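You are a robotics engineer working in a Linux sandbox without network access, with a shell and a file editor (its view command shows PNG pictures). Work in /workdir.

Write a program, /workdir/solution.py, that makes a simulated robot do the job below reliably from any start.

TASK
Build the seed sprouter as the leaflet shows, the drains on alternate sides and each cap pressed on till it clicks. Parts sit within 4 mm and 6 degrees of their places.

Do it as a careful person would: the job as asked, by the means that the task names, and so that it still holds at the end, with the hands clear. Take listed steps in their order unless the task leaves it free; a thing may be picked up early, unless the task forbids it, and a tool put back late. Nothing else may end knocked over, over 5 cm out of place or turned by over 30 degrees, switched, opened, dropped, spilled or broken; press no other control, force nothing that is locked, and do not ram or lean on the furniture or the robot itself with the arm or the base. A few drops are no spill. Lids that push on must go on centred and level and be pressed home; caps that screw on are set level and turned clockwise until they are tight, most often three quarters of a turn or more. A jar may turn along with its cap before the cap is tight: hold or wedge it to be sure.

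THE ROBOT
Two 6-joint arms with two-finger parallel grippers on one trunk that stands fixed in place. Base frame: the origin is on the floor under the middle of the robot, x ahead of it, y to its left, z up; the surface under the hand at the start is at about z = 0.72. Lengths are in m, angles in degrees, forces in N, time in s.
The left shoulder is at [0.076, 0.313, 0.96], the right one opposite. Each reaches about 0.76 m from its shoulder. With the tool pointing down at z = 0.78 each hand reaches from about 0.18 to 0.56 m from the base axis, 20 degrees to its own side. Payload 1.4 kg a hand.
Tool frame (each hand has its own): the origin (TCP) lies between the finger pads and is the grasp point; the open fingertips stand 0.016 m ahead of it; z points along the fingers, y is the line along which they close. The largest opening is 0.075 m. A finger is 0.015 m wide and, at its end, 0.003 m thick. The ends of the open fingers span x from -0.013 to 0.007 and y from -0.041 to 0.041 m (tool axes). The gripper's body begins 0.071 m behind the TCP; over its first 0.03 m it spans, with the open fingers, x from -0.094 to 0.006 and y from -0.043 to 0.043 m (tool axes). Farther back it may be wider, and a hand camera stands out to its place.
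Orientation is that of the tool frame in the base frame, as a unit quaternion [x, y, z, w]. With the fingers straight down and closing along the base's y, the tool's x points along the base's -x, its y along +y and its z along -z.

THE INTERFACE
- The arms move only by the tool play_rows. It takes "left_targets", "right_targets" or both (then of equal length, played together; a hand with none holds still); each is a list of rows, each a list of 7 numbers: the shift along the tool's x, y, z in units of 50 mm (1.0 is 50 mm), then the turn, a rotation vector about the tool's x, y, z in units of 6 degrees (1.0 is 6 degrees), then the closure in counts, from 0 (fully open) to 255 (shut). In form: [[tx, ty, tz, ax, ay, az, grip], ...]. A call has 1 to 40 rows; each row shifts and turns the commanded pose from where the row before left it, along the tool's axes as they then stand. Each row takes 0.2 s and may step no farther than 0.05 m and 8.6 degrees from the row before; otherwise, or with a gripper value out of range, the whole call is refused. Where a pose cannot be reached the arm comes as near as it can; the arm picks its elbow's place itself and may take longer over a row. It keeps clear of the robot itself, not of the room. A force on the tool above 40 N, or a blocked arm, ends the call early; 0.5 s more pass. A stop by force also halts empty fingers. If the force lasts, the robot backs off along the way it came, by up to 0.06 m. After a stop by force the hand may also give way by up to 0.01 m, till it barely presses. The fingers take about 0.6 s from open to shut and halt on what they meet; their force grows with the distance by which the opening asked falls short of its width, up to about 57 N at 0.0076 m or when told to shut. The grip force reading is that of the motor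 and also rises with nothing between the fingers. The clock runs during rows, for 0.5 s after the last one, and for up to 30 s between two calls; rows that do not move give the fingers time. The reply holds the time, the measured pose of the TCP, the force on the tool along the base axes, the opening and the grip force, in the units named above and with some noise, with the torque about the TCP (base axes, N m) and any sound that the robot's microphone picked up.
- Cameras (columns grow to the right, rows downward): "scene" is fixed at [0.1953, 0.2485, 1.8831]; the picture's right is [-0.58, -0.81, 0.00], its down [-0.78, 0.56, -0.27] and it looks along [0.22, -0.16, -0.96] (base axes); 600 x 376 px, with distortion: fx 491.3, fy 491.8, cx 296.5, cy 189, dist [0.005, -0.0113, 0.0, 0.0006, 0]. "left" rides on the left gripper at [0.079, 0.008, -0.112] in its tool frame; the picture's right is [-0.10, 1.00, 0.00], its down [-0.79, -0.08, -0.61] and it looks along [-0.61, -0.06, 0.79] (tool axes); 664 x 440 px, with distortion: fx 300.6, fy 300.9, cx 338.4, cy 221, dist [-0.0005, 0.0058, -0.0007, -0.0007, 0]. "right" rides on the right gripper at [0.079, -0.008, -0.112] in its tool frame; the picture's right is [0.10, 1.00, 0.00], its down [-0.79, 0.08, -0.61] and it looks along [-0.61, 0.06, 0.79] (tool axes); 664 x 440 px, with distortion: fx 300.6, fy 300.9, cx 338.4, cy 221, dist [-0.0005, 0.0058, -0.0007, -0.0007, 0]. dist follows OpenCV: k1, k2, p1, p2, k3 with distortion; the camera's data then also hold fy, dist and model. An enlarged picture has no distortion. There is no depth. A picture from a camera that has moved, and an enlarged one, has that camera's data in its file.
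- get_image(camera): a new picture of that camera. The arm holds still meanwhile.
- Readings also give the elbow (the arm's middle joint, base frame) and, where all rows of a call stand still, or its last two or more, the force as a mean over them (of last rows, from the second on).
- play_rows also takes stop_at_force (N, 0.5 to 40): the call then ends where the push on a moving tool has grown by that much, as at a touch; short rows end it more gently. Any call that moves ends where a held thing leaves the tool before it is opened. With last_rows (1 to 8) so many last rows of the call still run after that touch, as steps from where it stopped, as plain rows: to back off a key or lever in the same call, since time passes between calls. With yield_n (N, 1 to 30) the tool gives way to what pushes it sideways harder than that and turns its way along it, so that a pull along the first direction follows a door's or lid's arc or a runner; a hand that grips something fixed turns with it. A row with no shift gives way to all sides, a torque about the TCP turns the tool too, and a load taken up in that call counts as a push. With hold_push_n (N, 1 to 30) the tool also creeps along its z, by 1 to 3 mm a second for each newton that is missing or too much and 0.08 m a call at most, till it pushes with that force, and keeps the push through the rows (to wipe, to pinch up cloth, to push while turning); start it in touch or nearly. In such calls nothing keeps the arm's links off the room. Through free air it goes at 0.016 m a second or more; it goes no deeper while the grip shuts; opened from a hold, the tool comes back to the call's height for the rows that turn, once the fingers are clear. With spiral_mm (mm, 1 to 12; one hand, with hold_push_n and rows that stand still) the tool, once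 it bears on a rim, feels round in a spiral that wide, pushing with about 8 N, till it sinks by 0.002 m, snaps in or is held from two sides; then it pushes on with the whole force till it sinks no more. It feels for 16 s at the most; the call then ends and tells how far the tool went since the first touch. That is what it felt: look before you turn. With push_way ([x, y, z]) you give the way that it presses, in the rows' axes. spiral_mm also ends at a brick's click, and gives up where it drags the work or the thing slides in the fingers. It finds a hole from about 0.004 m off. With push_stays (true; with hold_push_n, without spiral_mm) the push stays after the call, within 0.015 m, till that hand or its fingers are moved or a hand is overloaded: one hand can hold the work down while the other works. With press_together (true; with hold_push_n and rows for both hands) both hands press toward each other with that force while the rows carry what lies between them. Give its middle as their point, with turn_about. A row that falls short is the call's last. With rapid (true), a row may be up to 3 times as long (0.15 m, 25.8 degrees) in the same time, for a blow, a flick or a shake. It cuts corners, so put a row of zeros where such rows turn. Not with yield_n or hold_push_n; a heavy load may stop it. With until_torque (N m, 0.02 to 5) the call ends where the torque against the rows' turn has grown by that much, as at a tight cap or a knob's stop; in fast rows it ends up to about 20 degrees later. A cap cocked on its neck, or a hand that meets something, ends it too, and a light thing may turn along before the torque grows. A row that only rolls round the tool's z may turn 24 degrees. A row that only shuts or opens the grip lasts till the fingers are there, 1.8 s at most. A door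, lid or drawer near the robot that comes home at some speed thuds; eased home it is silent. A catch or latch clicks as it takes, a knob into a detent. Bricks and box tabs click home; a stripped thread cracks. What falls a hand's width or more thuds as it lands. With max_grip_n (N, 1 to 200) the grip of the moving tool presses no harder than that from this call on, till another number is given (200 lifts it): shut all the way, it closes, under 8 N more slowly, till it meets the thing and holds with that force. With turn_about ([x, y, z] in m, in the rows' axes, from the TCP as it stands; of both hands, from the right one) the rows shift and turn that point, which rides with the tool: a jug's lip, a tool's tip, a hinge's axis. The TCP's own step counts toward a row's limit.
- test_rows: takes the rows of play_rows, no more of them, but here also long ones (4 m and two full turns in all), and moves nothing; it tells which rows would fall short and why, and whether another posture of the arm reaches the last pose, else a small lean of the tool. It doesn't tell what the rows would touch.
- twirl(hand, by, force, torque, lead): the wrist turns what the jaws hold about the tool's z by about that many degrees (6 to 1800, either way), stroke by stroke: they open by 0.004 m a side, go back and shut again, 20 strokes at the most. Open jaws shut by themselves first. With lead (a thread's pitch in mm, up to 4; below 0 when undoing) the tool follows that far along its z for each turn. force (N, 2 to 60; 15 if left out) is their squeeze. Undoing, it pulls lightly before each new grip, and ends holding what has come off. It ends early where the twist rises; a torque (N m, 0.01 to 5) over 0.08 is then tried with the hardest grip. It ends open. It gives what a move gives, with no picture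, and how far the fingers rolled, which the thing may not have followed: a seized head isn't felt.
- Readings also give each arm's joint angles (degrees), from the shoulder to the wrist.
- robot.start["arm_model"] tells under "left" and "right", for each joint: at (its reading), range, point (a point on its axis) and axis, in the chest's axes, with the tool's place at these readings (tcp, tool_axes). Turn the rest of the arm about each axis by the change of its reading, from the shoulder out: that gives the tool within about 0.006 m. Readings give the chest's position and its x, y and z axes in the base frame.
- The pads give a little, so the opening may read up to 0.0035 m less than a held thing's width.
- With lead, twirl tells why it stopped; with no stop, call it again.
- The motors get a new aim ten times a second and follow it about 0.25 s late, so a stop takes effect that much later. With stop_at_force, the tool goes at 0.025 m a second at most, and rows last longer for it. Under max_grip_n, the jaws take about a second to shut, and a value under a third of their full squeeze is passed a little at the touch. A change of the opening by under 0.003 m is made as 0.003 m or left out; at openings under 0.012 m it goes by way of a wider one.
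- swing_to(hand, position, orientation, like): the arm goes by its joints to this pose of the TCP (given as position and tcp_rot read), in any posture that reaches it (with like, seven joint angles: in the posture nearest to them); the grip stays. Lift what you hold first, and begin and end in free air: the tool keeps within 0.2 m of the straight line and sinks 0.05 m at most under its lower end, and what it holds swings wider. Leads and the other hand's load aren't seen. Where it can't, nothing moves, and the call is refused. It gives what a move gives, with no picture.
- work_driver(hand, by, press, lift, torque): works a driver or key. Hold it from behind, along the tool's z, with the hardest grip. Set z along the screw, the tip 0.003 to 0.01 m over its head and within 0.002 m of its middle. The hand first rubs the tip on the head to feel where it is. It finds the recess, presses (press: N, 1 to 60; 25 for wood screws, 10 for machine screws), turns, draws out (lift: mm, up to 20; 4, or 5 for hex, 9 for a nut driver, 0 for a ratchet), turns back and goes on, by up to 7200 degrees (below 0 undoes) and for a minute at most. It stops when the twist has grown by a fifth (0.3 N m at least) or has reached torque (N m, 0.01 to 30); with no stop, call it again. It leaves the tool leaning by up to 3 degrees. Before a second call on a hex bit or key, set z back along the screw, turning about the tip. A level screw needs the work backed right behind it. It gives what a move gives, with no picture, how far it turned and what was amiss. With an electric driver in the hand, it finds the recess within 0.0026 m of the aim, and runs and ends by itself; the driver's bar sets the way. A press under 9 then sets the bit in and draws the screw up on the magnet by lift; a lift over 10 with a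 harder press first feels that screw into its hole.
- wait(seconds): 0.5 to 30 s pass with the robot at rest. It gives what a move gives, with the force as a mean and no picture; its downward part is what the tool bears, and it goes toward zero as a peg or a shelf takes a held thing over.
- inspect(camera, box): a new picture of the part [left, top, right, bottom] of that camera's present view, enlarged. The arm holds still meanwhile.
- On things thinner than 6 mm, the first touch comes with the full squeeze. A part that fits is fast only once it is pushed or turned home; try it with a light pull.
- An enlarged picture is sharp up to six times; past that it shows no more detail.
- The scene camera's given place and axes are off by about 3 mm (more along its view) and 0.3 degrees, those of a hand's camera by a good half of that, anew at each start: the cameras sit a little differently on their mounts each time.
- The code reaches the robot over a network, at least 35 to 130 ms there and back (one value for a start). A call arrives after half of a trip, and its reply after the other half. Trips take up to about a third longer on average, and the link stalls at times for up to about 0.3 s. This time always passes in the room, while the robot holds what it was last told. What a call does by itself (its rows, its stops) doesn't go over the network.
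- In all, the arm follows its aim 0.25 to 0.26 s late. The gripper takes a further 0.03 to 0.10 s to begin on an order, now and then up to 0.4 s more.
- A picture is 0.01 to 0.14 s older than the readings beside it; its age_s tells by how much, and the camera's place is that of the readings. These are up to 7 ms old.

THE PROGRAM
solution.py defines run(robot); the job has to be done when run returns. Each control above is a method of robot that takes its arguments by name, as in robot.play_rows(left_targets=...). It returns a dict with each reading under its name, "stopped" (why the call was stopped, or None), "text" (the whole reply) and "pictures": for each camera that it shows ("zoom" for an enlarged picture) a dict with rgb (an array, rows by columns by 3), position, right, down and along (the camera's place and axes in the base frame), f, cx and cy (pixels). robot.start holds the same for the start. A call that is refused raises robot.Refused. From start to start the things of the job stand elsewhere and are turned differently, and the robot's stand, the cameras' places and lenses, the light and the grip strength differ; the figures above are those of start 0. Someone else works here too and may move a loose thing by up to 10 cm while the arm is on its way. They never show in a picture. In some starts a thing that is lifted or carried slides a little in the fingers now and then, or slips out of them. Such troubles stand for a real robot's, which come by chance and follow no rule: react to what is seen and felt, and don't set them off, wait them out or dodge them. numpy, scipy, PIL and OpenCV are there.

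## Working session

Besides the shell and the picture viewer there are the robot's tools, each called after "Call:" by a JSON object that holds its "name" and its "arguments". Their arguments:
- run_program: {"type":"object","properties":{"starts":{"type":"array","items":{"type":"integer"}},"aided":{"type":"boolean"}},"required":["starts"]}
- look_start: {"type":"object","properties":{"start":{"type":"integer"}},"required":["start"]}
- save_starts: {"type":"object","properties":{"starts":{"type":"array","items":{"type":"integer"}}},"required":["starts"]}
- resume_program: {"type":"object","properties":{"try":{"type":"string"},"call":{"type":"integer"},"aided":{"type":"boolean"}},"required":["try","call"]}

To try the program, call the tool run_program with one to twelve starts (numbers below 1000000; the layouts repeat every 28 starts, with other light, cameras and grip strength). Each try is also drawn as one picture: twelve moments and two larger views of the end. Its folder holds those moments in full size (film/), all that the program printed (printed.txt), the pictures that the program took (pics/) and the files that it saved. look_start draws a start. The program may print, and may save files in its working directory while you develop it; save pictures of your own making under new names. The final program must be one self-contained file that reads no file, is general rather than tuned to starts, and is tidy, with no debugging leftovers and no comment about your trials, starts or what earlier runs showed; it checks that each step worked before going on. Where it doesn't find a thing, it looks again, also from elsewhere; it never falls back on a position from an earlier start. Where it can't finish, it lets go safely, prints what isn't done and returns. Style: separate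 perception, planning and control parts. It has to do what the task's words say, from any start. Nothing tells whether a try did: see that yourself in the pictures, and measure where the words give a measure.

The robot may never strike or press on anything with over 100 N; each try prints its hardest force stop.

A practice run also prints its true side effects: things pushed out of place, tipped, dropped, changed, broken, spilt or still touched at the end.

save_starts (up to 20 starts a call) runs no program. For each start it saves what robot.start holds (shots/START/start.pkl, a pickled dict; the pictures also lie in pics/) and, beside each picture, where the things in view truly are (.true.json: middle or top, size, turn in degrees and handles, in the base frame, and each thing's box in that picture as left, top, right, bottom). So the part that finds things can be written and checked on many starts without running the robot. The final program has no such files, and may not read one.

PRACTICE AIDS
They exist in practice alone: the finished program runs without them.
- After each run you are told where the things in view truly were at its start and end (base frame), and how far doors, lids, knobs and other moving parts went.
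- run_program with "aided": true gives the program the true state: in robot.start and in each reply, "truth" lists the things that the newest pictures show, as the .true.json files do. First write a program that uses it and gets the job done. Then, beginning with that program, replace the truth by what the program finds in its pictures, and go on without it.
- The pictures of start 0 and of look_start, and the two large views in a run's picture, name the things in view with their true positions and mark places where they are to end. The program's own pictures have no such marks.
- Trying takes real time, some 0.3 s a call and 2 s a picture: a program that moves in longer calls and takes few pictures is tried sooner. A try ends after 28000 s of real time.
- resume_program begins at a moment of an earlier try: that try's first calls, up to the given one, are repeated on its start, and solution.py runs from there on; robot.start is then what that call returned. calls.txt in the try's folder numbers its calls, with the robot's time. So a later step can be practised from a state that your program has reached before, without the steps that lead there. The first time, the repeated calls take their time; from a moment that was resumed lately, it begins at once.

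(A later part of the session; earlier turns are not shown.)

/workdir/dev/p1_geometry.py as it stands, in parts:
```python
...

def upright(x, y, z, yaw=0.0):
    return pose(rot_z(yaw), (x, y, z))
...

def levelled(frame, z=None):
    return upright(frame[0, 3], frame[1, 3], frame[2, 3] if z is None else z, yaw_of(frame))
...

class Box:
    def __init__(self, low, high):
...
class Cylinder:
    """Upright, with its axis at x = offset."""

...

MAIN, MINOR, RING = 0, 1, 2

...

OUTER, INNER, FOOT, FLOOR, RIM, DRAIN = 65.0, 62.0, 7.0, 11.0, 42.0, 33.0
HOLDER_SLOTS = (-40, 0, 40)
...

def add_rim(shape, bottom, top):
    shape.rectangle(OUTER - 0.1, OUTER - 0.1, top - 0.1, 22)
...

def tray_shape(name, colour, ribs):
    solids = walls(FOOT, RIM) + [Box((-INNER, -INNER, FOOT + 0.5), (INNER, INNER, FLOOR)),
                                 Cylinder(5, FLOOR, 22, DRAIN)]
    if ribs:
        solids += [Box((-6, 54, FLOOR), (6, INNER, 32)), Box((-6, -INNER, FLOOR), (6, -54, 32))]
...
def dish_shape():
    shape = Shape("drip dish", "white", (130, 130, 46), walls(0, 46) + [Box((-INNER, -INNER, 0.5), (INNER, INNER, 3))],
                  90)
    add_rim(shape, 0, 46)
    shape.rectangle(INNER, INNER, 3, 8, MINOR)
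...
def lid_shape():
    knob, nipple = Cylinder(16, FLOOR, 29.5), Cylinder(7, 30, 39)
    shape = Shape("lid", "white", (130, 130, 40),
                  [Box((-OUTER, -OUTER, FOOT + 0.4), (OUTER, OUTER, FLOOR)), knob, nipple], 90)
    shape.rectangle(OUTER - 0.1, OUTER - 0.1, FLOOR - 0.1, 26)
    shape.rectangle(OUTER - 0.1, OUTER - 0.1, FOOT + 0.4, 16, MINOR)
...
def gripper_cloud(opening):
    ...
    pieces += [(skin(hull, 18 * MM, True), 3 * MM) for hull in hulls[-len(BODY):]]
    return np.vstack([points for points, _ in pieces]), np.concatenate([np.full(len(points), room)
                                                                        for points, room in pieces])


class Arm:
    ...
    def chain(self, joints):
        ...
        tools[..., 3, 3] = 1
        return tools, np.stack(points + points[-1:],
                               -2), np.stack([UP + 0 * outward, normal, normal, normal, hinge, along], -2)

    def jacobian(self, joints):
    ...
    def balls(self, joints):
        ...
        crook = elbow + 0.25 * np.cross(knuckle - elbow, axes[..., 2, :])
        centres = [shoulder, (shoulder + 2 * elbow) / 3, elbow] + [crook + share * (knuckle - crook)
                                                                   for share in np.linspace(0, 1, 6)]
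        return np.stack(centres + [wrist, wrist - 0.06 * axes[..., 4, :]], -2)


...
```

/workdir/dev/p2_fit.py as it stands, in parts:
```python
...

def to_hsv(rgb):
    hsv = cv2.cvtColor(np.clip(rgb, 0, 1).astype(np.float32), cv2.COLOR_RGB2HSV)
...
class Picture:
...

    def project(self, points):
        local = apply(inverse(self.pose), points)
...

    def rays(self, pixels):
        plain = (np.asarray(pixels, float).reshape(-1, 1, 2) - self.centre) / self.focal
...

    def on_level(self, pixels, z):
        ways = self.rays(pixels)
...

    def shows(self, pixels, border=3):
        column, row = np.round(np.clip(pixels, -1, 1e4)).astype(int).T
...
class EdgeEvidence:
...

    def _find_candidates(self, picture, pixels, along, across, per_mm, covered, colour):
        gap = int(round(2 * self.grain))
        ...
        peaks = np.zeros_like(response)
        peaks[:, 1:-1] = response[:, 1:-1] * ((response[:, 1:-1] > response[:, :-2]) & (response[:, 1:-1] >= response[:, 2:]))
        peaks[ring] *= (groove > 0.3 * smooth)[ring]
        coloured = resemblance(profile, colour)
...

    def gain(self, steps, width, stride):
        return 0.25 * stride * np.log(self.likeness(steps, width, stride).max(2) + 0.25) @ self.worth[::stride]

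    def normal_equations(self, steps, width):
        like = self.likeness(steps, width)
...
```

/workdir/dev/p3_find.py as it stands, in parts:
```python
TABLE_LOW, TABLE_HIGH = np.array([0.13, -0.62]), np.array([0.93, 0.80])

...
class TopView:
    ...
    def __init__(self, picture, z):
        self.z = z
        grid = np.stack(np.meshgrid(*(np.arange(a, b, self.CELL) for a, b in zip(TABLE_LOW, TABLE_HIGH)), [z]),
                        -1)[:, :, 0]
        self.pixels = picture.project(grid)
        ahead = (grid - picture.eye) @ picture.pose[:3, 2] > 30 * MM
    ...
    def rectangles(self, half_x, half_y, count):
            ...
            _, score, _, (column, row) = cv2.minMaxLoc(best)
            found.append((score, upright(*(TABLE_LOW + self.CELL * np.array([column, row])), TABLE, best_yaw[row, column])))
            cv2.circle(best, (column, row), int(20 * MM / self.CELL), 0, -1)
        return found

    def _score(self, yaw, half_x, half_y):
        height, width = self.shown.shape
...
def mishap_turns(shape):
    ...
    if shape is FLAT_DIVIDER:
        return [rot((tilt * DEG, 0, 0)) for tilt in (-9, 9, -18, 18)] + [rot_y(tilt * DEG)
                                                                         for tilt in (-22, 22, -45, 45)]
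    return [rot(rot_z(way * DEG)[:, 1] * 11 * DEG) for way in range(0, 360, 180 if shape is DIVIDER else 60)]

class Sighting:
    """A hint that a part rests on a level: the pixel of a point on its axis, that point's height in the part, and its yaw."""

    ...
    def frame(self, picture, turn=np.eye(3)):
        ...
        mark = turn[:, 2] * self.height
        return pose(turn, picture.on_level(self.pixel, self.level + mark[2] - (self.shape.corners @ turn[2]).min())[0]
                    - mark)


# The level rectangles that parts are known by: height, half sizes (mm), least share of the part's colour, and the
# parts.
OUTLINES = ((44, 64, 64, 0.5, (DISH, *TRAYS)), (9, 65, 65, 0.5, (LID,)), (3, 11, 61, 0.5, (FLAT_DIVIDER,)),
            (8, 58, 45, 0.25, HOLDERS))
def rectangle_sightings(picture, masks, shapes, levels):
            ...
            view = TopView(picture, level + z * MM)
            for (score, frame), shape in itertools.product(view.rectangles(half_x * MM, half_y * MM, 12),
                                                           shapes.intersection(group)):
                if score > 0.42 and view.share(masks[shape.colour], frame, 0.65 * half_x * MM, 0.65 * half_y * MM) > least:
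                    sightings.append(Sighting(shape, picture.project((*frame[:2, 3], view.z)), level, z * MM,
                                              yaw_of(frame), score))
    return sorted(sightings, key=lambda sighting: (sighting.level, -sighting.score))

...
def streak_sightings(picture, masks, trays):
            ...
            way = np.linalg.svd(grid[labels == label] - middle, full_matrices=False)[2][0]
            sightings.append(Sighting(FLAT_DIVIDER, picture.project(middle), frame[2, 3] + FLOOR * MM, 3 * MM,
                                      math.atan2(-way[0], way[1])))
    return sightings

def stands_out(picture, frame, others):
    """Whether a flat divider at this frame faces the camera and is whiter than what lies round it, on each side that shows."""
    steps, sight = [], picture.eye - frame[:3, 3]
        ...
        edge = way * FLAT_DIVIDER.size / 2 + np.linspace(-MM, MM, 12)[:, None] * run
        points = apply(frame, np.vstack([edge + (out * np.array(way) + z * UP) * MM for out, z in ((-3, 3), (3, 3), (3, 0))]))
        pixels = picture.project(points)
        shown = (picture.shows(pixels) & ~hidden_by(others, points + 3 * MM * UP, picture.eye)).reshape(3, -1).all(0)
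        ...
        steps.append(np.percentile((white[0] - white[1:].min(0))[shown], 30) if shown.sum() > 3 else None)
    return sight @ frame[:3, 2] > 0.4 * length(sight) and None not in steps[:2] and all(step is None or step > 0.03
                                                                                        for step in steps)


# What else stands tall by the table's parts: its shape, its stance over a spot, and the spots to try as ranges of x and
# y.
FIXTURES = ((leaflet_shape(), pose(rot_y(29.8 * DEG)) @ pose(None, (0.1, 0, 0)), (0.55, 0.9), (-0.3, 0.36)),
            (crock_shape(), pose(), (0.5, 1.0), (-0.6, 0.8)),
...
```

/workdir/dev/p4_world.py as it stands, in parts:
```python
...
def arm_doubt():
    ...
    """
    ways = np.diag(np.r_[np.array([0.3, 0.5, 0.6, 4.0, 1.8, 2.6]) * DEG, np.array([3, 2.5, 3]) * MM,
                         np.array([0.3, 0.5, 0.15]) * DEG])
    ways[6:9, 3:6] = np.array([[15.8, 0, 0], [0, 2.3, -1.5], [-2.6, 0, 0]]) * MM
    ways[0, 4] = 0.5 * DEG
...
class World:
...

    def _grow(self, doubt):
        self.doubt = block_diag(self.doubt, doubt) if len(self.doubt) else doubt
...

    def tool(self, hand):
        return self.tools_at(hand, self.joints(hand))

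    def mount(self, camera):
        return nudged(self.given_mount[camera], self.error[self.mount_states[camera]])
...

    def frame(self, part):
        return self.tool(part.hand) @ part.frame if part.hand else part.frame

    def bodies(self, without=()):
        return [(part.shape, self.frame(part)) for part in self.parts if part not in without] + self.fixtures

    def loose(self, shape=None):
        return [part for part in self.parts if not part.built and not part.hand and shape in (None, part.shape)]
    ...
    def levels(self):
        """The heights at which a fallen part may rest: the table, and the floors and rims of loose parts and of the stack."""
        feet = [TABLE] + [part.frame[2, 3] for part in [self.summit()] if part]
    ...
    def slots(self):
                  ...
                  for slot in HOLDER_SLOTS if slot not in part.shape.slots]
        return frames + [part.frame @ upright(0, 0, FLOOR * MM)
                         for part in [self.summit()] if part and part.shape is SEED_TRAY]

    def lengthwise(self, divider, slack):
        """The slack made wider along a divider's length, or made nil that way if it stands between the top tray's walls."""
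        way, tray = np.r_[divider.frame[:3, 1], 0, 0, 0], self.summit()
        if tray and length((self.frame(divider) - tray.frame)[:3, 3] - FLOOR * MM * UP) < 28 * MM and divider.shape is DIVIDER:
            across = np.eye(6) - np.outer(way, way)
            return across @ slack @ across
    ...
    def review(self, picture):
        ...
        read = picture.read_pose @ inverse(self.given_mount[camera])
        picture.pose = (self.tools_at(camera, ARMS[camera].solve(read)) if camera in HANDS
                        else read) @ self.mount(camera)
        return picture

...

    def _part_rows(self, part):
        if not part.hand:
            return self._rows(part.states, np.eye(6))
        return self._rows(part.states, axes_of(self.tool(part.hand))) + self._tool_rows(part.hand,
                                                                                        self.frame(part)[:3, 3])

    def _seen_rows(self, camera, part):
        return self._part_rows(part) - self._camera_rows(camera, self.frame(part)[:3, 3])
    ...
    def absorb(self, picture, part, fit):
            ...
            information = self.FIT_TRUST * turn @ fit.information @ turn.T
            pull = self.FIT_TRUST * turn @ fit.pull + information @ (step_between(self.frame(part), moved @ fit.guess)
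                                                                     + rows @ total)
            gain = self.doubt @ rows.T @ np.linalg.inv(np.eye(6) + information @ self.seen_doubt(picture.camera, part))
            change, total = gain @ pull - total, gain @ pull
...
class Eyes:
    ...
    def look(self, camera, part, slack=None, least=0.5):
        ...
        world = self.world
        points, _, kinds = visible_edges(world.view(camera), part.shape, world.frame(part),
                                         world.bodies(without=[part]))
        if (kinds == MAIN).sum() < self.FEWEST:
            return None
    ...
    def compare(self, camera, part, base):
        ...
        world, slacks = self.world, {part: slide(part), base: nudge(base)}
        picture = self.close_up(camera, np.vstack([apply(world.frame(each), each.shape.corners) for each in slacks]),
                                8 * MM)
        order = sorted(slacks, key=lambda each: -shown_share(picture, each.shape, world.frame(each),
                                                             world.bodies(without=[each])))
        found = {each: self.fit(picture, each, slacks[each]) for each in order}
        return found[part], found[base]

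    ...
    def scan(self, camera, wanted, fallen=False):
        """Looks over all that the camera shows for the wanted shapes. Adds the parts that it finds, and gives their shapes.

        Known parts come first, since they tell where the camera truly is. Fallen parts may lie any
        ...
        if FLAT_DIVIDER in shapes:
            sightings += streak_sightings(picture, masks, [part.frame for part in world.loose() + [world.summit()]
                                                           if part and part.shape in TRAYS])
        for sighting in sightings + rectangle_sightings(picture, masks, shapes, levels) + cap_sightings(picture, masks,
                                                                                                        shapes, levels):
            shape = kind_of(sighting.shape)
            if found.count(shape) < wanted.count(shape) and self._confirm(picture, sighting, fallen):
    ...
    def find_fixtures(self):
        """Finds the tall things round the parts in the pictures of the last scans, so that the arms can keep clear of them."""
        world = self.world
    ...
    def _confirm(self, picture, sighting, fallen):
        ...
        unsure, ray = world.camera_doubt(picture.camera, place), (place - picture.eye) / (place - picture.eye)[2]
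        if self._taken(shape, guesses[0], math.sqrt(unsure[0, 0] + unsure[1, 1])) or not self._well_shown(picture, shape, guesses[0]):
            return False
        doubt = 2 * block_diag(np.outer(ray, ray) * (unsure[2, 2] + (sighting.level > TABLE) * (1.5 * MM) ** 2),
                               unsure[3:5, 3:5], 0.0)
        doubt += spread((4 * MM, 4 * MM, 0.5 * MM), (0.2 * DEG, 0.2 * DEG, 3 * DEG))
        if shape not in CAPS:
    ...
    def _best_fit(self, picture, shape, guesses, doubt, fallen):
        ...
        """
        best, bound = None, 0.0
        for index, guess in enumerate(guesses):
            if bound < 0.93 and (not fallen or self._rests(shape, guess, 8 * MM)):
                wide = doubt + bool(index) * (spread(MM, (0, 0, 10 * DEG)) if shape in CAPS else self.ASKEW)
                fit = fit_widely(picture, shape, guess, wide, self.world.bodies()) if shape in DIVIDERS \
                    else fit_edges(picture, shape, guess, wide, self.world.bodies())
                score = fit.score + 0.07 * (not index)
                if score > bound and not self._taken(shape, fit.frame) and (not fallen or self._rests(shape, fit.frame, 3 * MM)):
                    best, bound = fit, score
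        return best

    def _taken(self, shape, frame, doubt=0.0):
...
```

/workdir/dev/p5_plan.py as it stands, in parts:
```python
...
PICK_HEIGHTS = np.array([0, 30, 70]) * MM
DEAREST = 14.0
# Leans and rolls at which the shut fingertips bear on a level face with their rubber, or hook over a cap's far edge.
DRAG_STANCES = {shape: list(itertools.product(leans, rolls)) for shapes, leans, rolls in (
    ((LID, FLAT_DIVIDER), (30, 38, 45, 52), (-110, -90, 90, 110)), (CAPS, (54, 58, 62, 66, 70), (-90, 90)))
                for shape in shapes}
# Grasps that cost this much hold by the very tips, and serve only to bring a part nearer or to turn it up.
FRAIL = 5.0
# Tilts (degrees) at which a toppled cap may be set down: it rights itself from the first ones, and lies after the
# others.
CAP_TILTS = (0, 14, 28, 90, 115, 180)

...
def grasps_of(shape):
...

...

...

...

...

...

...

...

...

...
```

```bash
cd /workdir && cat > tmp/ed21.py <<'E'
from sub import *
def doc(f,pairs):
    s=open(f).read()
    for head,text in pairs:
        assert s.count(head+'\n')==1,(f,head,s.count(head+'\n'))
        ind=' '*(len(head)-len(head.lstrip())+4)
        s=s.replace(head+'\n',head+'\n'+ind+'"""'+text+'"""\n'+('\n' if head.startswith('class') else ''))
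    open(f,'w').write(s)
f='p1_geometry.py'
sub(f,[('''    solids = walls(FOOT, RIM) + [Box((-INNER, -INNER, FOOT + 0.5), (INNER, INNER, FLOOR)),
                                 Cylinder(5, FLOOR, 22, DRAIN)]
''','''    floor, drain = Box((-INNER, -INNER, FOOT + 0.5), (INNER, INNER, FLOOR)), Cylinder(5, FLOOR, 22, DRAIN)
    solids = walls(FOOT, RIM) + [floor, drain]
'''),('''    shape = Shape("drip dish", "white", (130, 130, 46), walls(0, 46) + [Box((-INNER, -INNER, 0.5), (INNER, INNER, 3))],
                  90)
''','''    floor = Box((-INNER, -INNER, 0.5), (INNER, INNER, 3))
    shape = Shape("drip dish", "white", (130, 130, 46), walls(0, 46) + [floor], 90)
'''),('''    knob, nipple = Cylinder(16, FLOOR, 29.5), Cylinder(7, 30, 39)
    shape = Shape("lid", "white", (130, 130, 40),
                  [Box((-OUTER, -OUTER, FOOT + 0.4), (OUTER, OUTER, FLOOR)), knob, nipple], 90)
''','''    plate = Box((-OUTER, -OUTER, FOOT + 0.4), (OUTER, OUTER, FLOOR))
    knob, nipple = Cylinder(16, FLOOR, 29.5), Cylinder(7, 30, 39)
    shape = Shape("lid", "white", (130, 130, 40), [plate, knob, nipple], 90)
'''),('''    return np.vstack([points for points, _ in pieces]), np.concatenate([np.full(len(points), room)
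                                                                        for points, room in pieces])
''','''    rooms = [np.full(len(points), room) for points, room in pieces]
    return np.vstack([points for points, _ in pieces]), np.concatenate(rooms)
'''),('''        return tools, np.stack(points + points[-1:],
                               -2), np.stack([UP + 0 * outward, normal, normal, normal, hinge, along], -2)
''','''        axes = [UP + 0 * outward, normal, normal, normal, hinge, along]
        return tools, np.stack(points + points[-1:], -2), np.stack(axes, -2)
'''),('''        centres = [shoulder, (shoulder + 2 * elbow) / 3, elbow] + [crook + share * (knuckle - crook)
                                                                   for share in np.linspace(0, 1, 6)]
        return np.stack(centres + [wrist, wrist - 0.06 * axes[..., 4, :]], -2)
''','''        upper_arm = [shoulder, (shoulder + 2 * elbow) / 3, elbow]
        forearm = [crook + share * (knuckle - crook) for share in np.linspace(0, 1, 6)]
        return np.stack(upper_arm + forearm + [wrist, wrist - 0.06 * axes[..., 4, :]], -2)
'''),('''OUTER, INNER, FOOT, FLOOR, RIM, DRAIN =''','''# A tray's measures (mm): half widths, the heights of its foot, floor and rim, and its drain's way off the middle.
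OUTER, INNER, FOOT, FLOOR, RIM, DRAIN ='''),
('''MAIN, MINOR, RING = 0''','''# Kinds of edges: those that nearly always show, fainter ones, and the grooves round a tray's drain.
MAIN, MINOR, RING = 0'''),
('''    """Upright, with its axis at x = offset."""''','''    """An upright solid with its axis at x = offset (mm)."""''')])
doc(f,[('class Box:','A solid between two corners (mm).'),('def upright(x, y, z, yaw=0.0):','A level frame.'),
('def levelled(frame, z=None):','The frame without its tilt, and at this height if one is given.'),
('def add_rim(shape, bottom, top):','Adds the edges of four walls.'),
('def tray_shape(name, colour, ribs):',"A tray with its drain toward +x. The ribs hold a divider.")])
f='p2_fit.py'
sub(f,[('''        peaks[:, 1:-1] = response[:, 1:-1] * ((response[:, 1:-1] > response[:, :-2]) & (response[:, 1:-1] >= response[:, 2:]))
''','''        inner = response[:, 1:-1]
        peaks[:, 1:-1] = inner * ((inner > response[:, :-2]) & (inner >= response[:, 2:]))
''')])
doc(f,[('def to_hsv(rgb):',"Hue from -30 to 330 degrees, so that red is in one piece; saturation; value."),
('    def project(self, points):','The pixels at which these points show.'),('    def rays(self, pixels):','The directions in which these pixels look.'),
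('    def on_level(self, pixels, z):',"Where these pixels' rays meet a level plane."),
('    def shows(self, pixels, border=3):','Which pixels are in the picture and not hidden by the arms.'),
('    def _find_candidates(self, picture, pixels, along, across, per_mm, covered, colour):',"Keeps the strongest edges across each point, and favours those with the part's colour on its side."),
('    def gain(self, steps, width, stride):','For each step, how strongly the picture speaks for it.'),
('    def normal_equations(self, steps, width):','For each step, the two sides of the least squares problem that improves on it.')])
f='p3_find.py'
sub(f,[('''TABLE_LOW, TABLE_HIGH =''','''# The corners of the area that is searched for parts.
TABLE_LOW, TABLE_HIGH ='''),
('''        grid = np.stack(np.meshgrid(*(np.arange(a, b, self.CELL) for a, b in zip(TABLE_LOW, TABLE_HIGH)), [z]),
                        -1)[:, :, 0]
''','''        xs, ys = (np.arange(low, high, self.CELL) for low, high in zip(TABLE_LOW, TABLE_HIGH))
        grid = np.stack(np.meshgrid(xs, ys, [z]), -1)[:, :, 0]
'''),('''            found.append((score, upright(*(TABLE_LOW + self.CELL * np.array([column, row])), TABLE, best_yaw[row, column])))
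''','''            x, y = TABLE_LOW + self.CELL * np.array([column, row])
            found.append((score, upright(x, y, TABLE, best_yaw[row, column])))
'''),('''        return [rot((tilt * DEG, 0, 0)) for tilt in (-9, 9, -18, 18)] + [rot_y(tilt * DEG)
                                                                         for tilt in (-22, 22, -45, 45)]
''','''        on_an_end = [rot((tilt * DEG, 0, 0)) for tilt in (-9, 9, -18, 18)]
        return on_an_end + [rot_y(tilt * DEG) for tilt in (-22, 22, -45, 45)]
'''),('''    """A hint that a part rests on a level: the pixel of a point on its axis, that point's height in the part, and its yaw."""''',
'''    """A hint that a part rests on a level: the pixel of a point on its axis, that point's height in it, and its yaw."""'''),
('''        return pose(turn, picture.on_level(self.pixel, self.level + mark[2] - (self.shape.corners @ turn[2]).min())[0]
                    - mark)
''','''        height = self.level + mark[2] - (self.shape.corners @ turn[2]).min()
        return pose(turn, picture.on_level(self.pixel, height)[0] - mark)
'''),('''# The level rectangles that parts are known by: height, half sizes (mm), least share of the part's colour, and the
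# parts.
''','''# The level rectangles that parts are known by: height, half sizes (mm), least share of their colour, and the parts.
'''),('''            for (score, frame), shape in itertools.product(view.rectangles(half_x * MM, half_y * MM, 12),
                                                           shapes.intersection(group)):
                if score > 0.42 and view.share(masks[shape.colour], frame, 0.65 * half_x * MM, 0.65 * half_y * MM) > least:
                    sightings.append(Sighting(shape, picture.project((*frame[:2, 3], view.z)), level, z * MM,
                                              yaw_of(frame), score))
''','''            rectangles, core = view.rectangles(half_x * MM, half_y * MM, 12), (0.65 * half_x * MM, 0.65 * half_y * MM)
            for (score, frame), shape in itertools.product(rectangles, shapes.intersection(group)):
                if score > 0.42 and view.share(masks[shape.colour], frame, *core) > least:
                    pixel = picture.project((*frame[:2, 3], view.z))
                    sightings.append(Sighting(shape, pixel, level, z * MM, yaw_of(frame), score))
'''),('''            sightings.append(Sighting(FLAT_DIVIDER, picture.project(middle), frame[2, 3] + FLOOR * MM, 3 * MM,
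                                      math.atan2(-way[0], way[1])))
''','''            yaw = math.atan2(-way[0], way[1])
            sightings.append(Sighting(FLAT_DIVIDER, picture.project(middle), frame[2, 3] + FLOOR * MM, 3 * MM, yaw))
'''),('''    """Whether a flat divider at this frame faces the camera and is whiter than what lies round it, on each side that shows."""''',
'''    """Whether a flat divider at this frame faces the camera and is whiter than what shows round it."""'''),
('''        points = apply(frame, np.vstack([edge + (out * np.array(way) + z * UP) * MM for out, z in ((-3, 3), (3, 3), (3, 0))]))
''','''        lines = [edge + (out * np.array(way) + z * UP) * MM for out, z in ((-3, 3), (3, 3), (3, 0))]
        points = apply(frame, np.vstack(lines))
'''),('''    return sight @ frame[:3, 2] > 0.4 * length(sight) and None not in steps[:2] and all(step is None or step > 0.03
                                                                                        for step in steps)
''','''    facing = sight @ frame[:3, 2] > 0.4 * length(sight)
    return facing and None not in steps[:2] and all(step is None or step > 0.03 for step in steps)
'''),('''# What else stands tall by the table's parts: its shape, its stance over a spot, and the spots to try as ranges of x and
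# y.
''','''# What stands tall round the parts: its shape, its stance over a spot, and the ranges of x and y that are searched.
''')])
doc(f,[('    def _score(self, yaw, half_x, half_y):',"For each cell, how well all four sides of a rectangle round it lie on edges.")])
f='p4_world.py'
sub(f,[('''    ways = np.diag(np.r_[np.array([0.3, 0.5, 0.6, 4.0, 1.8, 2.6]) * DEG, np.array([3, 2.5, 3]) * MM,
                         np.array([0.3, 0.5, 0.15]) * DEG])
''','''    joints = np.array([0.3, 0.5, 0.6, 4.0, 1.8, 2.6]) * DEG
    ways = np.diag(np.r_[joints, np.array([3, 2.5, 3]) * MM, np.array([0.3, 0.5, 0.15]) * DEG])
'''),('''        """The heights at which a fallen part may rest: the table, and the floors and rims of loose parts and of the stack."""''',
'''        """The heights at which a fallen part may rest: the table, and floors and rims on it or on the stack."""'''),
('''        return frames + [part.frame @ upright(0, 0, FLOOR * MM)
                         for part in [self.summit()] if part and part.shape is SEED_TRAY]
''','''        top = self.summit()
        return frames + [top.frame @ upright(0, 0, FLOOR * MM)] if top and top.shape is SEED_TRAY else frames
'''),('''        """The slack made wider along a divider's length, or made nil that way if it stands between the top tray's walls."""''',
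'''        """The slack made wider along a divider's length, or nil that way if it stands between the top tray's walls."""'''),
('''        if tray and length((self.frame(divider) - tray.frame)[:3, 3] - FLOOR * MM * UP) < 28 * MM and divider.shape is DIVIDER:
''','''        penned = tray and length((self.frame(divider) - tray.frame)[:3, 3] - FLOOR * MM * UP) < 28 * MM
        if penned and divider.shape is DIVIDER:
'''),('''        picture.pose = (self.tools_at(camera, ARMS[camera].solve(read)) if camera in HANDS
                        else read) @ self.mount(camera)
''','''        carrier = self.tools_at(camera, ARMS[camera].solve(read)) if camera in HANDS else read
        picture.pose = carrier @ self.mount(camera)
'''),('''        return self._rows(part.states, axes_of(self.tool(part.hand))) + self._tool_rows(part.hand,
                                                                                        self.frame(part)[:3, 3])
''','''        in_hand = self._rows(part.states, axes_of(self.tool(part.hand)))
        return in_hand + self._tool_rows(part.hand, self.frame(part)[:3, 3])
'''),('''            pull = self.FIT_TRUST * turn @ fit.pull + information @ (step_between(self.frame(part), moved @ fit.guess)
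                                                                     + rows @ total)
''','''            to_guess = step_between(self.frame(part), moved @ fit.guess)
            pull = self.FIT_TRUST * turn @ fit.pull + information @ (to_guess + rows @ total)
'''),('''        points, _, kinds = visible_edges(world.view(camera), part.shape, world.frame(part),
                                         world.bodies(without=[part]))
''','''        others = world.bodies(without=[part])
        points, _, kinds = visible_edges(world.view(camera), part.shape, world.frame(part), others)
'''),('''        picture = self.close_up(camera, np.vstack([apply(world.frame(each), each.shape.corners) for each in slacks]),
                                8 * MM)
        order = sorted(slacks, key=lambda each: -shown_share(picture, each.shape, world.frame(each),
                                                             world.bodies(without=[each])))
        found = {each: self.fit(picture, each, slacks[each]) for each in order}
''','''        corners = np.vstack([apply(world.frame(each), each.shape.corners) for each in slacks])
        picture = self.close_up(camera, corners, 8 * MM)
        shown = {each: shown_share(picture, each.shape, world.frame(each), world.bodies([each])) for each in slacks}
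        found = {each: self.fit(picture, each, slacks[each]) for each in sorted(slacks, key=lambda each: -shown[each])}
'''),('''        """Looks over all that the camera shows for the wanted shapes. Adds the parts that it finds, and gives their shapes.
''','''        """Looks over all that the camera shows for the wanted shapes. Adds what it finds, and gives those shapes.
'''),('''            sightings += streak_sightings(picture, masks, [part.frame for part in world.loose() + [world.summit()]
                                                           if part and part.shape in TRAYS])
        for sighting in sightings + rectangle_sightings(picture, masks, shapes, levels) + cap_sightings(picture, masks,
                                                                                                        shapes, levels):
''','''            trays = [part.frame for part in world.loose() + [world.summit()] if part and part.shape in TRAYS]
            sightings += streak_sightings(picture, masks, trays)
        sightings += rectangle_sightings(picture, masks, shapes, levels) + cap_sightings(picture, masks, shapes, levels)
        for sighting in sightings:
'''),('''        """Finds the tall things round the parts in the pictures of the last scans, so that the arms can keep clear of them."""''',
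'''        """Finds the tall things round the parts in the last scans' pictures, so that the arms can keep clear."""'''),
('''        if self._taken(shape, guesses[0], math.sqrt(unsure[0, 0] + unsure[1, 1])) or not self._well_shown(picture, shape, guesses[0]):
            return False
        doubt = 2 * block_diag(np.outer(ray, ray) * (unsure[2, 2] + (sighting.level > TABLE) * (1.5 * MM) ** 2),
                               unsure[3:5, 3:5], 0.0)
''','''        known = self._taken(shape, guesses[0], math.sqrt(unsure[0, 0] + unsure[1, 1]))
        if known or not self._well_shown(picture, shape, guesses[0]):
            return False
        height_doubt = unsure[2, 2] + (sighting.level > TABLE) * (1.5 * MM) ** 2
        doubt = 2 * block_diag(np.outer(ray, ray) * height_doubt, unsure[3:5, 3:5], 0.0)
'''),('''        best, bound = None, 0.0
        for index, guess in enumerate(guesses):
            if bound < 0.93 and (not fallen or self._rests(shape, guess, 8 * MM)):
                wide = doubt + bool(index) * (spread(MM, (0, 0, 10 * DEG)) if shape in CAPS else self.ASKEW)
                fit = fit_widely(picture, shape, guess, wide, self.world.bodies()) if shape in DIVIDERS \\
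                    else fit_edges(picture, shape, guess, wide, self.world.bodies())
                score = fit.score + 0.07 * (not index)
                if score > bound and not self._taken(shape, fit.frame) and (not fallen or self._rests(shape, fit.frame, 3 * MM)):
                    best, bound = fit, score
        return best
''','''        best, bound, fitter = None, 0.0, fit_widely if shape in DIVIDERS else fit_edges
        for index, guess in enumerate(guesses):
            if bound >= 0.93 or fallen and not self._rests(shape, guess, 8 * MM):
                continue
            wide = doubt + bool(index) * (spread(MM, (0, 0, 10 * DEG)) if shape in CAPS else self.ASKEW)
            fit = fitter(picture, shape, guess, wide, self.world.bodies())
            score = fit.score + 0.07 * (not index)
            if score > bound and not self._taken(shape, fit.frame):
                if not fallen or self._rests(shape, fit.frame, 3 * MM):
                    best, bound = fit, score
        return best
'''),('''            if alike and abs(apart[2]) < max(0.3 * (shape.size[2] + other.size[2]), 8 * MM) \\
                    and length(apart[:2]) < 0.3 * (shape.size[0] + other.size[0]) + (2 * doubt if other is shape
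                                                                                     else 0):
''','''            across = 0.3 * (shape.size[0] + other.size[0]) + (2 * doubt if other is shape else 0)
            over = max(0.3 * (shape.size[2] + other.size[2]), 8 * MM)
            if alike and abs(apart[2]) < over and length(apart[:2]) < across:
''')])
doc(f,[('    def _grow(self, doubt):','Adds states with this covariance, and gives their indices.'),
('    def tool(self, hand):','Where the tool truly is.'),('    def mount(self, camera):',"The camera's true pose on its tool, or in the room."),
('    def frame(self, part):',"The part's pose in the base frame."),('    def bodies(self, without=()):','Shape and frame of the fixtures, and of all parts but these.'),
('    def loose(self, shape=None):','The parts that are neither built in nor held.'),('    def _part_rows(self, part):','How the states move a part.'),
('    def _seen_rows(self, camera, part):','How the states move a part as a camera sees it.')])
f='p5_plan.py'
between(f,'DRAG_STANCES =','# Grasps that cost','''DRAG_STANCES = dict.fromkeys((LID, FLAT_DIVIDER), list(itertools.product((30, 38, 45, 52), (-110, -90, 90, 110))))
DRAG_STANCES.update(dict.fromkeys(CAPS, list(itertools.product((54, 58, 62, 66, 70), (-90, 90)))))
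''')
sub(f,[('''DEAREST = 14.0
''','''# Plans that cost more than this are not tried.
DEAREST = 14.0
'''),('''# Tilts (degrees) at which a toppled cap may be set down: it rights itself from the first ones, and lies after the
# others.
''','''# Tilts (degrees) at which a toppled cap may be set down. From the first three it rights itself.
'''),('''        return Grasps(shape, 22, [(tips_at((0, offset * MM, 3 * MM), 90 * DEG, lean, 0), (lean / 25) ** 2 + ((abs(offset) - 36) / 25) ** 2)
''','''        return Grasps(shape, 22, [(tips_at((0, offset * MM, 3 * MM), 90 * DEG, lean, 0),
                                   (lean / 25) ** 2 + ((abs(offset) - 36) / 25) ** 2)
'''),('''FRAIL + short / 3) for short in (2.5, 5)
             for lean in (53, 55, 56.5)]''','''FRAIL + short / 3)
             for short in (2.5, 5) for lean in (53, 55, 56.5)]'''),
('''        self.ground = np.vstack([self.ground]
                                + [apply(part.frame, part.shape.corners)[:, :2] for part in self.world.loose()])
''','''        corners = [apply(part.frame, part.shape.corners)[:, :2] for part in self.world.loose()]
        self.ground = np.vstack([self.ground] + corners)
'''),('''        gap, floor = gaps(points, bodies + [(STAND, pose())], table=False) - room, (points[..., 2] - room).min() - TABLE
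''','''        gap = gaps(points, bodies + [(STAND, pose())], table=False) - room
        floor = (points[..., 2] - room).min() - TABLE
'''),('''        bulk = gap[:, room > 0].min()
        return 4 * math.exp(-min(gap.min(),
                                 floor) / (3 * MM)) + 7 * math.exp(-bulk / (7 * MM)) + (beyond / (30 * MM)) ** 2
''','''        nearest, bulk = min(gap.min(), floor), gap[:, room > 0].min()
        return 4 * math.exp(-nearest / (3 * MM)) + 7 * math.exp(-bulk / (7 * MM)) + (beyond / (30 * MM)) ** 2
'''),('''        It may graze the table.
''','''        The fingers may come near to things and graze the table; the gripper's bulk and the arm need more room.
'''),('''            best = min(best, (strains[index] + self.risk(hand, tools[index], heights, opening, bodies), index),
                       key=lambda pair: pair[0])
''','''            cost = strains[index] + self.risk(hand, tools[index], heights, opening, bodies)
            if cost < best[0]:
                best = (cost, index)
'''),('''                cost, pick = self._safest(hand, picks[way],
                                          np.where(catches(picks[way], grasps.approach, bodies), np.inf, taking[way]),
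                                          PICK_HEIGHTS, grasps.approach, bodies + [(shape, start)],
                                          bound - least[way] + taking[way].min())
                if pick is None or cost == np.inf:
''','''                strains = np.where(catches(picks[way], grasps.approach, bodies), np.inf, taking[way])
                cost, pick = self._safest(hand, picks[way], strains, PICK_HEIGHTS, grasps.approach,
                                          bodies + [(shape, start)], bound - least[way] + taking[way].min())
                if pick is None:
'''),('''                    bound = cost + more
                    best = Carry(bound, hand, grasps.tools[way, pick],
                                 seat.moved(grasps.turns[place] @ grasps.turns[pick].T))
''','''                    bound, turn = cost + more, grasps.turns[place] @ grasps.turns[pick].T
                    best = Carry(bound, hand, grasps.tools[way, pick], seat.moved(turn))
'''),('''            cost = strains[index] + self.risk(part.hand, tools[index], seats[index].heights, grasps.release, bodies,
                                              -2 * MM)
            if cost < bound:
                best, bound = seats[index], cost
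''','''            seat = seats[index]
            cost = strains[index] + self.risk(part.hand, tools[index], seat.heights, grasps.release, bodies, -2 * MM)
            if cost < bound:
                best, bound = seat, cost
'''),('''        grid = np.array([(x, y, TABLE + 15 * MM) for x in np.arange(0.28, 0.64, 0.02)
                         for y in np.arange(-0.4, 0.56, 0.02)])
''','''        grid = np.array([(x, y, TABLE + 15 * MM)
                         for x in np.arange(0.28, 0.64, 0.02) for y in np.arange(-0.4, 0.56, 0.02)])
'''),('''                bodies = self.world.bodies(without=[source.part]) + [(source.rest,
                                                                      source.part.frame)] * bool(source.rest)
''','''                bodies = self.world.bodies(without=[source.part])
                if source.rest:
                    bodies.append((source.rest, source.part.frame))
'''),('''        """The best carry of the part to a place on the table where the later bodies won't bar it, clear of the shunned ones; or None."""
''','''        """The best carry of the part to a place on the table where the later bodies won't bar it; or None.

        The place is also clear of the shunned bodies.
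        """
'''),('''                    best = self.carry(part.shape, part.frame, rest, bodies, best.cost if best
                                      else DEAREST + 2 * FRAIL) or best
''','''                    bound = best.cost if best else DEAREST + 2 * FRAIL
                    best = self.carry(part.shape, part.frame, rest, bodies, bound) or best
'''),('''        offers = [(upright(x, y, z, yaw * DEG), edge) for x in (0.3, 0.38, 0.46) for y in (-0.1, 0.0, 0.1)
                  for z in (0.9, 0.97)
                  for yaw in range(0, 360, 30) for edge in ON_EDGE]
''','''        places = itertools.product((0.3, 0.38, 0.46), (-0.1, 0.0, 0.1), (0.9, 0.97))
        offers = [(upright(*place, yaw * DEG), edge)
                  for place in places for yaw in range(0, 360, 30) for edge in ON_EDGE]
'''),('''            carry = cost < bound and self.carry(DIVIDER, frame, seat, bodies
                                                + [gripper_body(tool, world.opening[giver])], bound - cost, [taker])
            if carry:
                points, room = self.cloud(taker, world.joints_for(taker, raised(frame @ carry.grasp, PICK_HEIGHTS)),
                                          0.0, stride=4)
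''','''            others = bodies + [gripper_body(tool, world.opening[giver])]
            if carry := cost < bound and self.carry(DIVIDER, frame, seat, others, bound - cost, [taker]):
                joints = world.joints_for(taker, raised(frame @ carry.grasp, PICK_HEIGHTS))
                points, room = self.cloud(taker, joints, 0.0, stride=4)
'''),('''            costs = self.strain(hand, tools, PICK_HEIGHTS) + [2.5 * rank + (lean / 40) ** 2
                                                              for (rank, _), (lean, _) in stances]
''','''            costs = self.strain(hand, tools, PICK_HEIGHTS)
            costs += [2.5 * rank + (lean / 40) ** 2 for (rank, _), (lean, _) in stances]
'''),('''            if room > min(4 * MM, gaps(outline, bodies, table=False).min()) and costs.min() < bound \\
                    and self.within_reach(part.shape, levelled(shifted(part.frame, (distance - 10 * MM) * way), TABLE),
                                          later):
''','''            free = room > min(4 * MM, gaps(outline, bodies, table=False).min())
            end = levelled(shifted(part.frame, (distance - 10 * MM) * way), TABLE)
            if free and costs.min() < bound and self.within_reach(part.shape, end, later):
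'''),('''                        best, bound = Carry(cost, hand, inverse(part.frame) @ tool,
                                            table_seat(shifted(part.frame, distance * way))), cost
''','''                        seat = table_seat(shifted(part.frame, distance * way))
                        best, bound = Carry(cost, hand, inverse(part.frame) @ tool, seat), cost
'''),('''        for side, slope, distance, turn, above in itertools.product(range(-75, 76, 15), (32, 42, 52, 62),
                                                                    (0.23, 0.28, 0.33, 0.39),
                                                                    (-26, 0, 26), (10, 22)):
''','''        choices = range(-75, 76, 15), (32, 42, 52, 62), (0.23, 0.28, 0.33, 0.39), (-26, 0, 26), (10, 22)
        for side, slope, distance, turn, above in itertools.product(*choices):
'''),('''            vias = [joints] + [np.clip(joints + np.array([0, back, fold, -back - fold, 0, 0]) * DEG, arm.LOW + 3 * DEG,
                                       arm.HIGH - 3 * DEG)
                               for back in (-7, -15, -26, -40, -58) for fold in (-15, 0, 15, 35)]
            return [(via, lack(joints, via)) for via in vias]
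''','''            rises = [(0, back, fold, -back - fold, 0, 0)
                     for back in (-7, -15, -26, -40, -58) for fold in (-15, 0, 15, 35)]
            vias = np.clip(joints + np.array(rises) * DEG, arm.LOW + 3 * DEG, arm.HIGH - 3 * DEG)
            return [(via, lack(joints, via)) for via in (joints, *vias)]
''')])
between(f,'        ways = [(length(a - start)','        best, bound = None, 12.0','''        ways = [(0, 0, start, goal)]
        if lack(start, goal):
            direct = length(goal - start)
            ways = [(length(a - start) + length(b - a) + length(goal - b) - direct, max(lack_a, lack_b), a, b)
                    for (a, lack_a), (b, lack_b) in itertools.product(detours(start), detours(goal))]
''')
doc(f,[('def grasps_of(shape):','Trays are pinched by a wall, dividers by their faces or edges, the lid by its knob and caps by their sides.')])
f='p6_motion.py'
sub(f,[('''        """Passes along these readings with a push straight down, by aiming each soft joint as far beyond as it gives."""''',
'''        """Passes along these readings with a push straight down: each soft joint aims as far beyond as it gives."""'''),
('''        marks = np.interp(effort[-1] * (shares - np.sin(2 * math.pi * shares) / (4 * math.pi)), effort,
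                          np.arange(len(frames)))
''','''        progress = shares - np.sin(2 * math.pi * shares) / (4 * math.pi)
        marks = np.interp(effort[-1] * progress, effort, np.arange(len(frames)))
''')])
doc(f,[('    def lift(self, hand, height):','Takes any push off the tool, and raises it.'),('    def back_off(self, hand, distance):','Takes any push off the tool, and draws it back along the fingers.')])
f='p7_job.py'
between(f,'VIEWPOINTS =','PARKED =','''VIEWPOINTS = {"left": ((-42, 0.25, 1.0, 3), (-12, 0.23, 1.01, 0), (22, 0.22, 1.01, 0),
                       (14, 0.40, 1.0, 15), (-12, 0.42, 1.0, 15), (-35, 0.42, 1.0, 15)),
              "right": ((-40, 0.25, 1.0, 3), (-28, 0.42, 1.0, 15), (0, 0.42, 1.0, 15), (-5, 0.23, 1.01, 0))}
''')
sub(f,[('''        choices = sorted(((hand, view) for hand in HANDS for view in VIEWPOINTS[hand] if not self.world.held(hand)),
                         key=remoteness)
''','''        choices = [(hand, view) for hand in HANDS if not self.world.held(hand) for view in VIEWPOINTS[hand]]
        choices.sort(key=remoteness)
'''),('''        self.fallen |= bool(part.hand) or part.shape in CAPS or self.last_loss[2] > TABLE + 3 * MM or tilt_of(part.frame) > 2 * DEG
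''','''        off_table = bool(part.hand) or self.last_loss[2] > TABLE + 3 * MM or tilt_of(part.frame) > 2 * DEG
        self.fallen |= off_table or part.shape in CAPS
'''),('''        """Makes sure that the loose parts near a place, where the hand is about to go down, are still where they were."""''',
'''        """Makes sure that the loose parts near a place, where the hand is about to go down, have not been moved."""'''),
('''        motion.push(hand, [shifted(start, share * (carry.seat.frame - part.frame)[:3, 3])
                           for share in np.linspace(0, 1.1, 6)], 3.0)
''','''        way = (carry.seat.frame - part.frame)[:3, 3]
        motion.push(hand, [shifted(start, share * way) for share in np.linspace(0, 1.1, 6)], 3.0)
'''),('''        miss = axes_of(seat.frame).T @ self.miss(part, seat) * ((0.6, 0.2, 1, 1, 0.5, 1) if part.shape is DIVIDER
                                                                else 1)
''','''        weights = (0.6, 0.2, 1, 1, 0.5, 1) if part.shape is DIVIDER else 1
        miss = axes_of(seat.frame).T @ self.miss(part, seat) * weights
'''),('''        if not seen and self.see_held(watcher, part) is False and watcher in HANDS and not self.see_held(part.hand, part):
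''','''        missed = not seen and self.see_held(watcher, part) is False
        if missed and watcher in HANDS and not self.see_held(part.hand, part):
'''),('''            aside = pose(None, rot_z(137.5 * DEG * count)[:, 0] * math.sqrt(count % 16) * 0.45 * MM * (part.shape in CAPS and not stops))
''','''            spiral = rot_z(137.5 * DEG * count)[:, 0] * math.sqrt(count % 16) * 0.45 * MM
            aside = pose(None, spiral) if part.shape in CAPS and not stops else pose()
'''),('''                if carry := self.planner.rescue(part, self.lasting(), [(part.shape, part.frame), (SIPHON_CAP, upright(*place[:2], TABLE))]):
''','''                shunned = [(part.shape, part.frame), (SIPHON_CAP, upright(*place[:2], TABLE))]
                if carry := self.planner.rescue(part, self.lasting(), shunned):
''')])
doc(f,[('    def scan(self, camera, wanted=None):','Looks for the missing parts, or only for the wanted ones, from where the camera is.'),
('    def scan_from(self, hand, view):',"Scans from a viewpoint, or from where the hand is if it can't get there."),
('    def holds(self, hand, shape):','Whether the fingers stand as far apart as they do on this shape.'),
('    def bring(self, part, seat, height, within):','Brings the held part to this height over its seat.'),
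('    def check_base(self, base, watcher):','Makes sure that the part to build on is still where it was.'),
('    def set_down(self, part, seat):','Sets the held part down on the table, and measures where it has come to stand.'),
('    def load(self):','The part that is held, or None.'),('    def run(self):',"Builds the sprouter as far as it can, tells what isn't done, and ends with the hands clear.")])
E
cd dev && PYTHONPATH=. python3 ../tmp/ed21.py && awk 'length($0)>120{print FILENAME":"FNR": "$0}' p[0-9]*_*.py; cd .. && ./build.sh final && cp solution.py tmp/sol_new.py && ./build.sh && cat > dev/undef.py <<'E'
import symtable,builtins,sys,ast
s=open(sys.argv[1]).read(); top=symtable.symtable(s,'s','exec'); G={x.get_name() for x in top.get_symbols() if x.is_assigned() or x.is_imported()}|set(dir(builtins)); used=set()
def walk(t):
    for x in t.get_symbols():
        if x.is_referenced() and (x.is_global() or t is top):
            used.add(x.get_name())
            if x.get_name() not in G: print('UNDEFINED',t.get_name(),x.get_name())
        if t.get_type()=='function' and x.is_local() and not x.is_referenced() and x.get_name() not in ('_','self','.0') and not any(x.get_name() in c.get_identifiers() for c in t.get_children()): print('unused',t.get_name(),x.get_name())
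    for c in t.get_children(): walk(c)
walk(top); print('unused globals',G-set(dir(builtins))-used)
T=ast.parse(s); A={n.attr for n in ast.walk(T) if isinstance(n,ast.Attribute) and isinstance(n.ctx,ast.Load)}
print('unused methods/attrs',{m.name for c in T.body if isinstance(c,ast.ClassDef) for m in c.body if isinstance(m,ast.FunctionDef)}-A,{n.attr for n in ast.walk(T) if isinstance(n,ast.Attribute)}-A)
E
python3 dev/undef.py tmp/sol_new.py
```

```text
2713 lines
2803 lines
unused distance points
unused walls bottom
unused walls top
unused walls half
unused gripper_hulls opening
unused gripper_hulls sign
unused skin spacing
unused balls crook
unused link_hulls ways
unused __init__ back
unused __init__ aside
unused _find_candidates along
unused _find_candidates line
unused __init__ support
unused fit_widely widest
unused colour_masks hsv
unused _score axis
unused _score across
unused stands_out edge
unused find_fixture stance
unused find_fixture ys
unused find_fixture others
unused bodies without
unused loose shape
unused compare world
unused compare picture
unused raised frame
unused grasps_of stances
unused grasps_of height
unused arm_gaps points
unused lambda places
unused route direct
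unused inch shift
unused push force
unused drag way
UNDEFINED top self
unused globals {'run', 'Arm'}
unused methods/attrs {'__init__'} set()
```

```bash
cd /workdir/dev; export OMP_NUM_THREADS=1 OPENBLAS_NUM_THREADS=1; (timeout 500 python3 exact.py ../tmp/sol_new.py 031_start98 > /tmp/e1.txt 2>&1;  python3 t6.py 023_start25 023_start15 >> /tmp/e1.txt &); timeout 500 python3 exact.py ../tmp/sol_new.py 031_start120; sleep 45; cat /tmp/e1.txt; sed -n 1,60p t5.py | head -30
```

```text
031_start120 calls 901 plays 204 of 386 dcb c40 ede 226 435 ce8 a28 5fa cbf 132976 130s 19 right arm/no free way for the right arm/no free way for the right arm/
031_start98 calls 638 plays 348 of 349 f35 7bb da9 650 a1e a96 ea4ded 111s 2 The sprouter is built./
25 [rescue ven 7.6/45] [rescue sip 10.5/55] [rescue sip 3.3/30] . . . . . . . . . R6.2/10:wa2/30 si6/52 . ve5/30 | end 19@15 mid 26@15 wall 11@6 rows 1214 56s
15 [drag sip 5.8/62] . FAIL-div . . FAIL-div si4/38 . FAIL-div si5/45 . si6/52 . . | end 29@13 mid 26@10 rows 767 27s
from lib import *
exec(open('layouts.py').read())
def put(w,h,T): w.read[h]=T
REST={h:viewpoint(h,*PARKED) for h in HANDS}
kind=sys.argv[1]
for s in map(int,sys.argv[2:]):
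  rng=np.random.default_rng(s)
  for rep in range(4):
    t0=time.time()
    w=true_world(s); P=Planner(w); P.mark_ground(); top=w.loose(DISH)[0]; top.built=True
    for h in HANDS: put(w,h,REST[h]); w.opening[h]=0.0
    for k in range(1+rep%3):
        t=w.loose(SEED_TRAY)[0]; t.frame=seat_on(top,SEED_TRAY,-90*(-1)**k).frame; t.built=True; top=t
    later=[(TOWER,levelled(top.frame,TABLE))]; out=[]
    sh=FLAT_DIVIDER if kind=='flat' else CAPS[rep%2]
    src=[p for p in w.parts if (p.shape in HOLDERS if kind=='flat' else p.shape in CAPS)]; src=src[rng.integers(len(src))]
    while True:
        a=rng.uniform(0,1); xy=a*src.frame[:2,3]+(1-a)*top.frame[:2,3]+rng.normal(0,0.05,2)
        F=upright(*xy,TABLE,rng.uniform(0,7)) if kind=='flat' else rested(sh,rot_z(rng.uniform(0,7))@rot_y(math.pi if rep>1 else math.pi/2),(*xy,TABLE))
        if gaps(apply(F,sh.points),w.bodies(),False).min()>MM: break
    if kind=='flat' and rep==3: F=top.frame@upright(0,rng.choice([-1,1])*rng.uniform(0.018,0.04),FLOOR*MM,90*DEG)
    p=w.add(sh,F,spread(MM,DEG)); out.append(sh.name+' (%.2f %.2f) gap %.0f'%(*F[:2,3],gaps(apply(F,sh.points),w.bodies([p]),False).min()/MM))
    for _ in range(4):
        if P.within_reach(p.shape,p.frame,later): break
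        c=P.rescue(p,later); tag='rescue'
        if not c and not toppled(p.frame): c=P.drag(p,later); tag='drag'
        out.append('[%s %s %.0fs]'%(tag,c and '%s%.1f/%d t%.0f'%(c.hand[0],c.cost,round(math.acos(-(p.frame@c.grasp)[2,2])/DEG),tilt_of(c.seat.frame)/DEG),time.time()-t0))
        if not c: break
        p.frame=c.seat.frame
        if not toppled(p.frame): p.frame=levelled(p.frame,TABLE)
```

```bash
cd /workdir && rm -rf tmp/dev_032 && cp -r dev tmp/dev_032 && python3 -c "
s=open('solution.py').read(); compile(s,'s','exec'); print('dev tracing' in s, len(s.split('\n')))"
```

```text
True 2803
```

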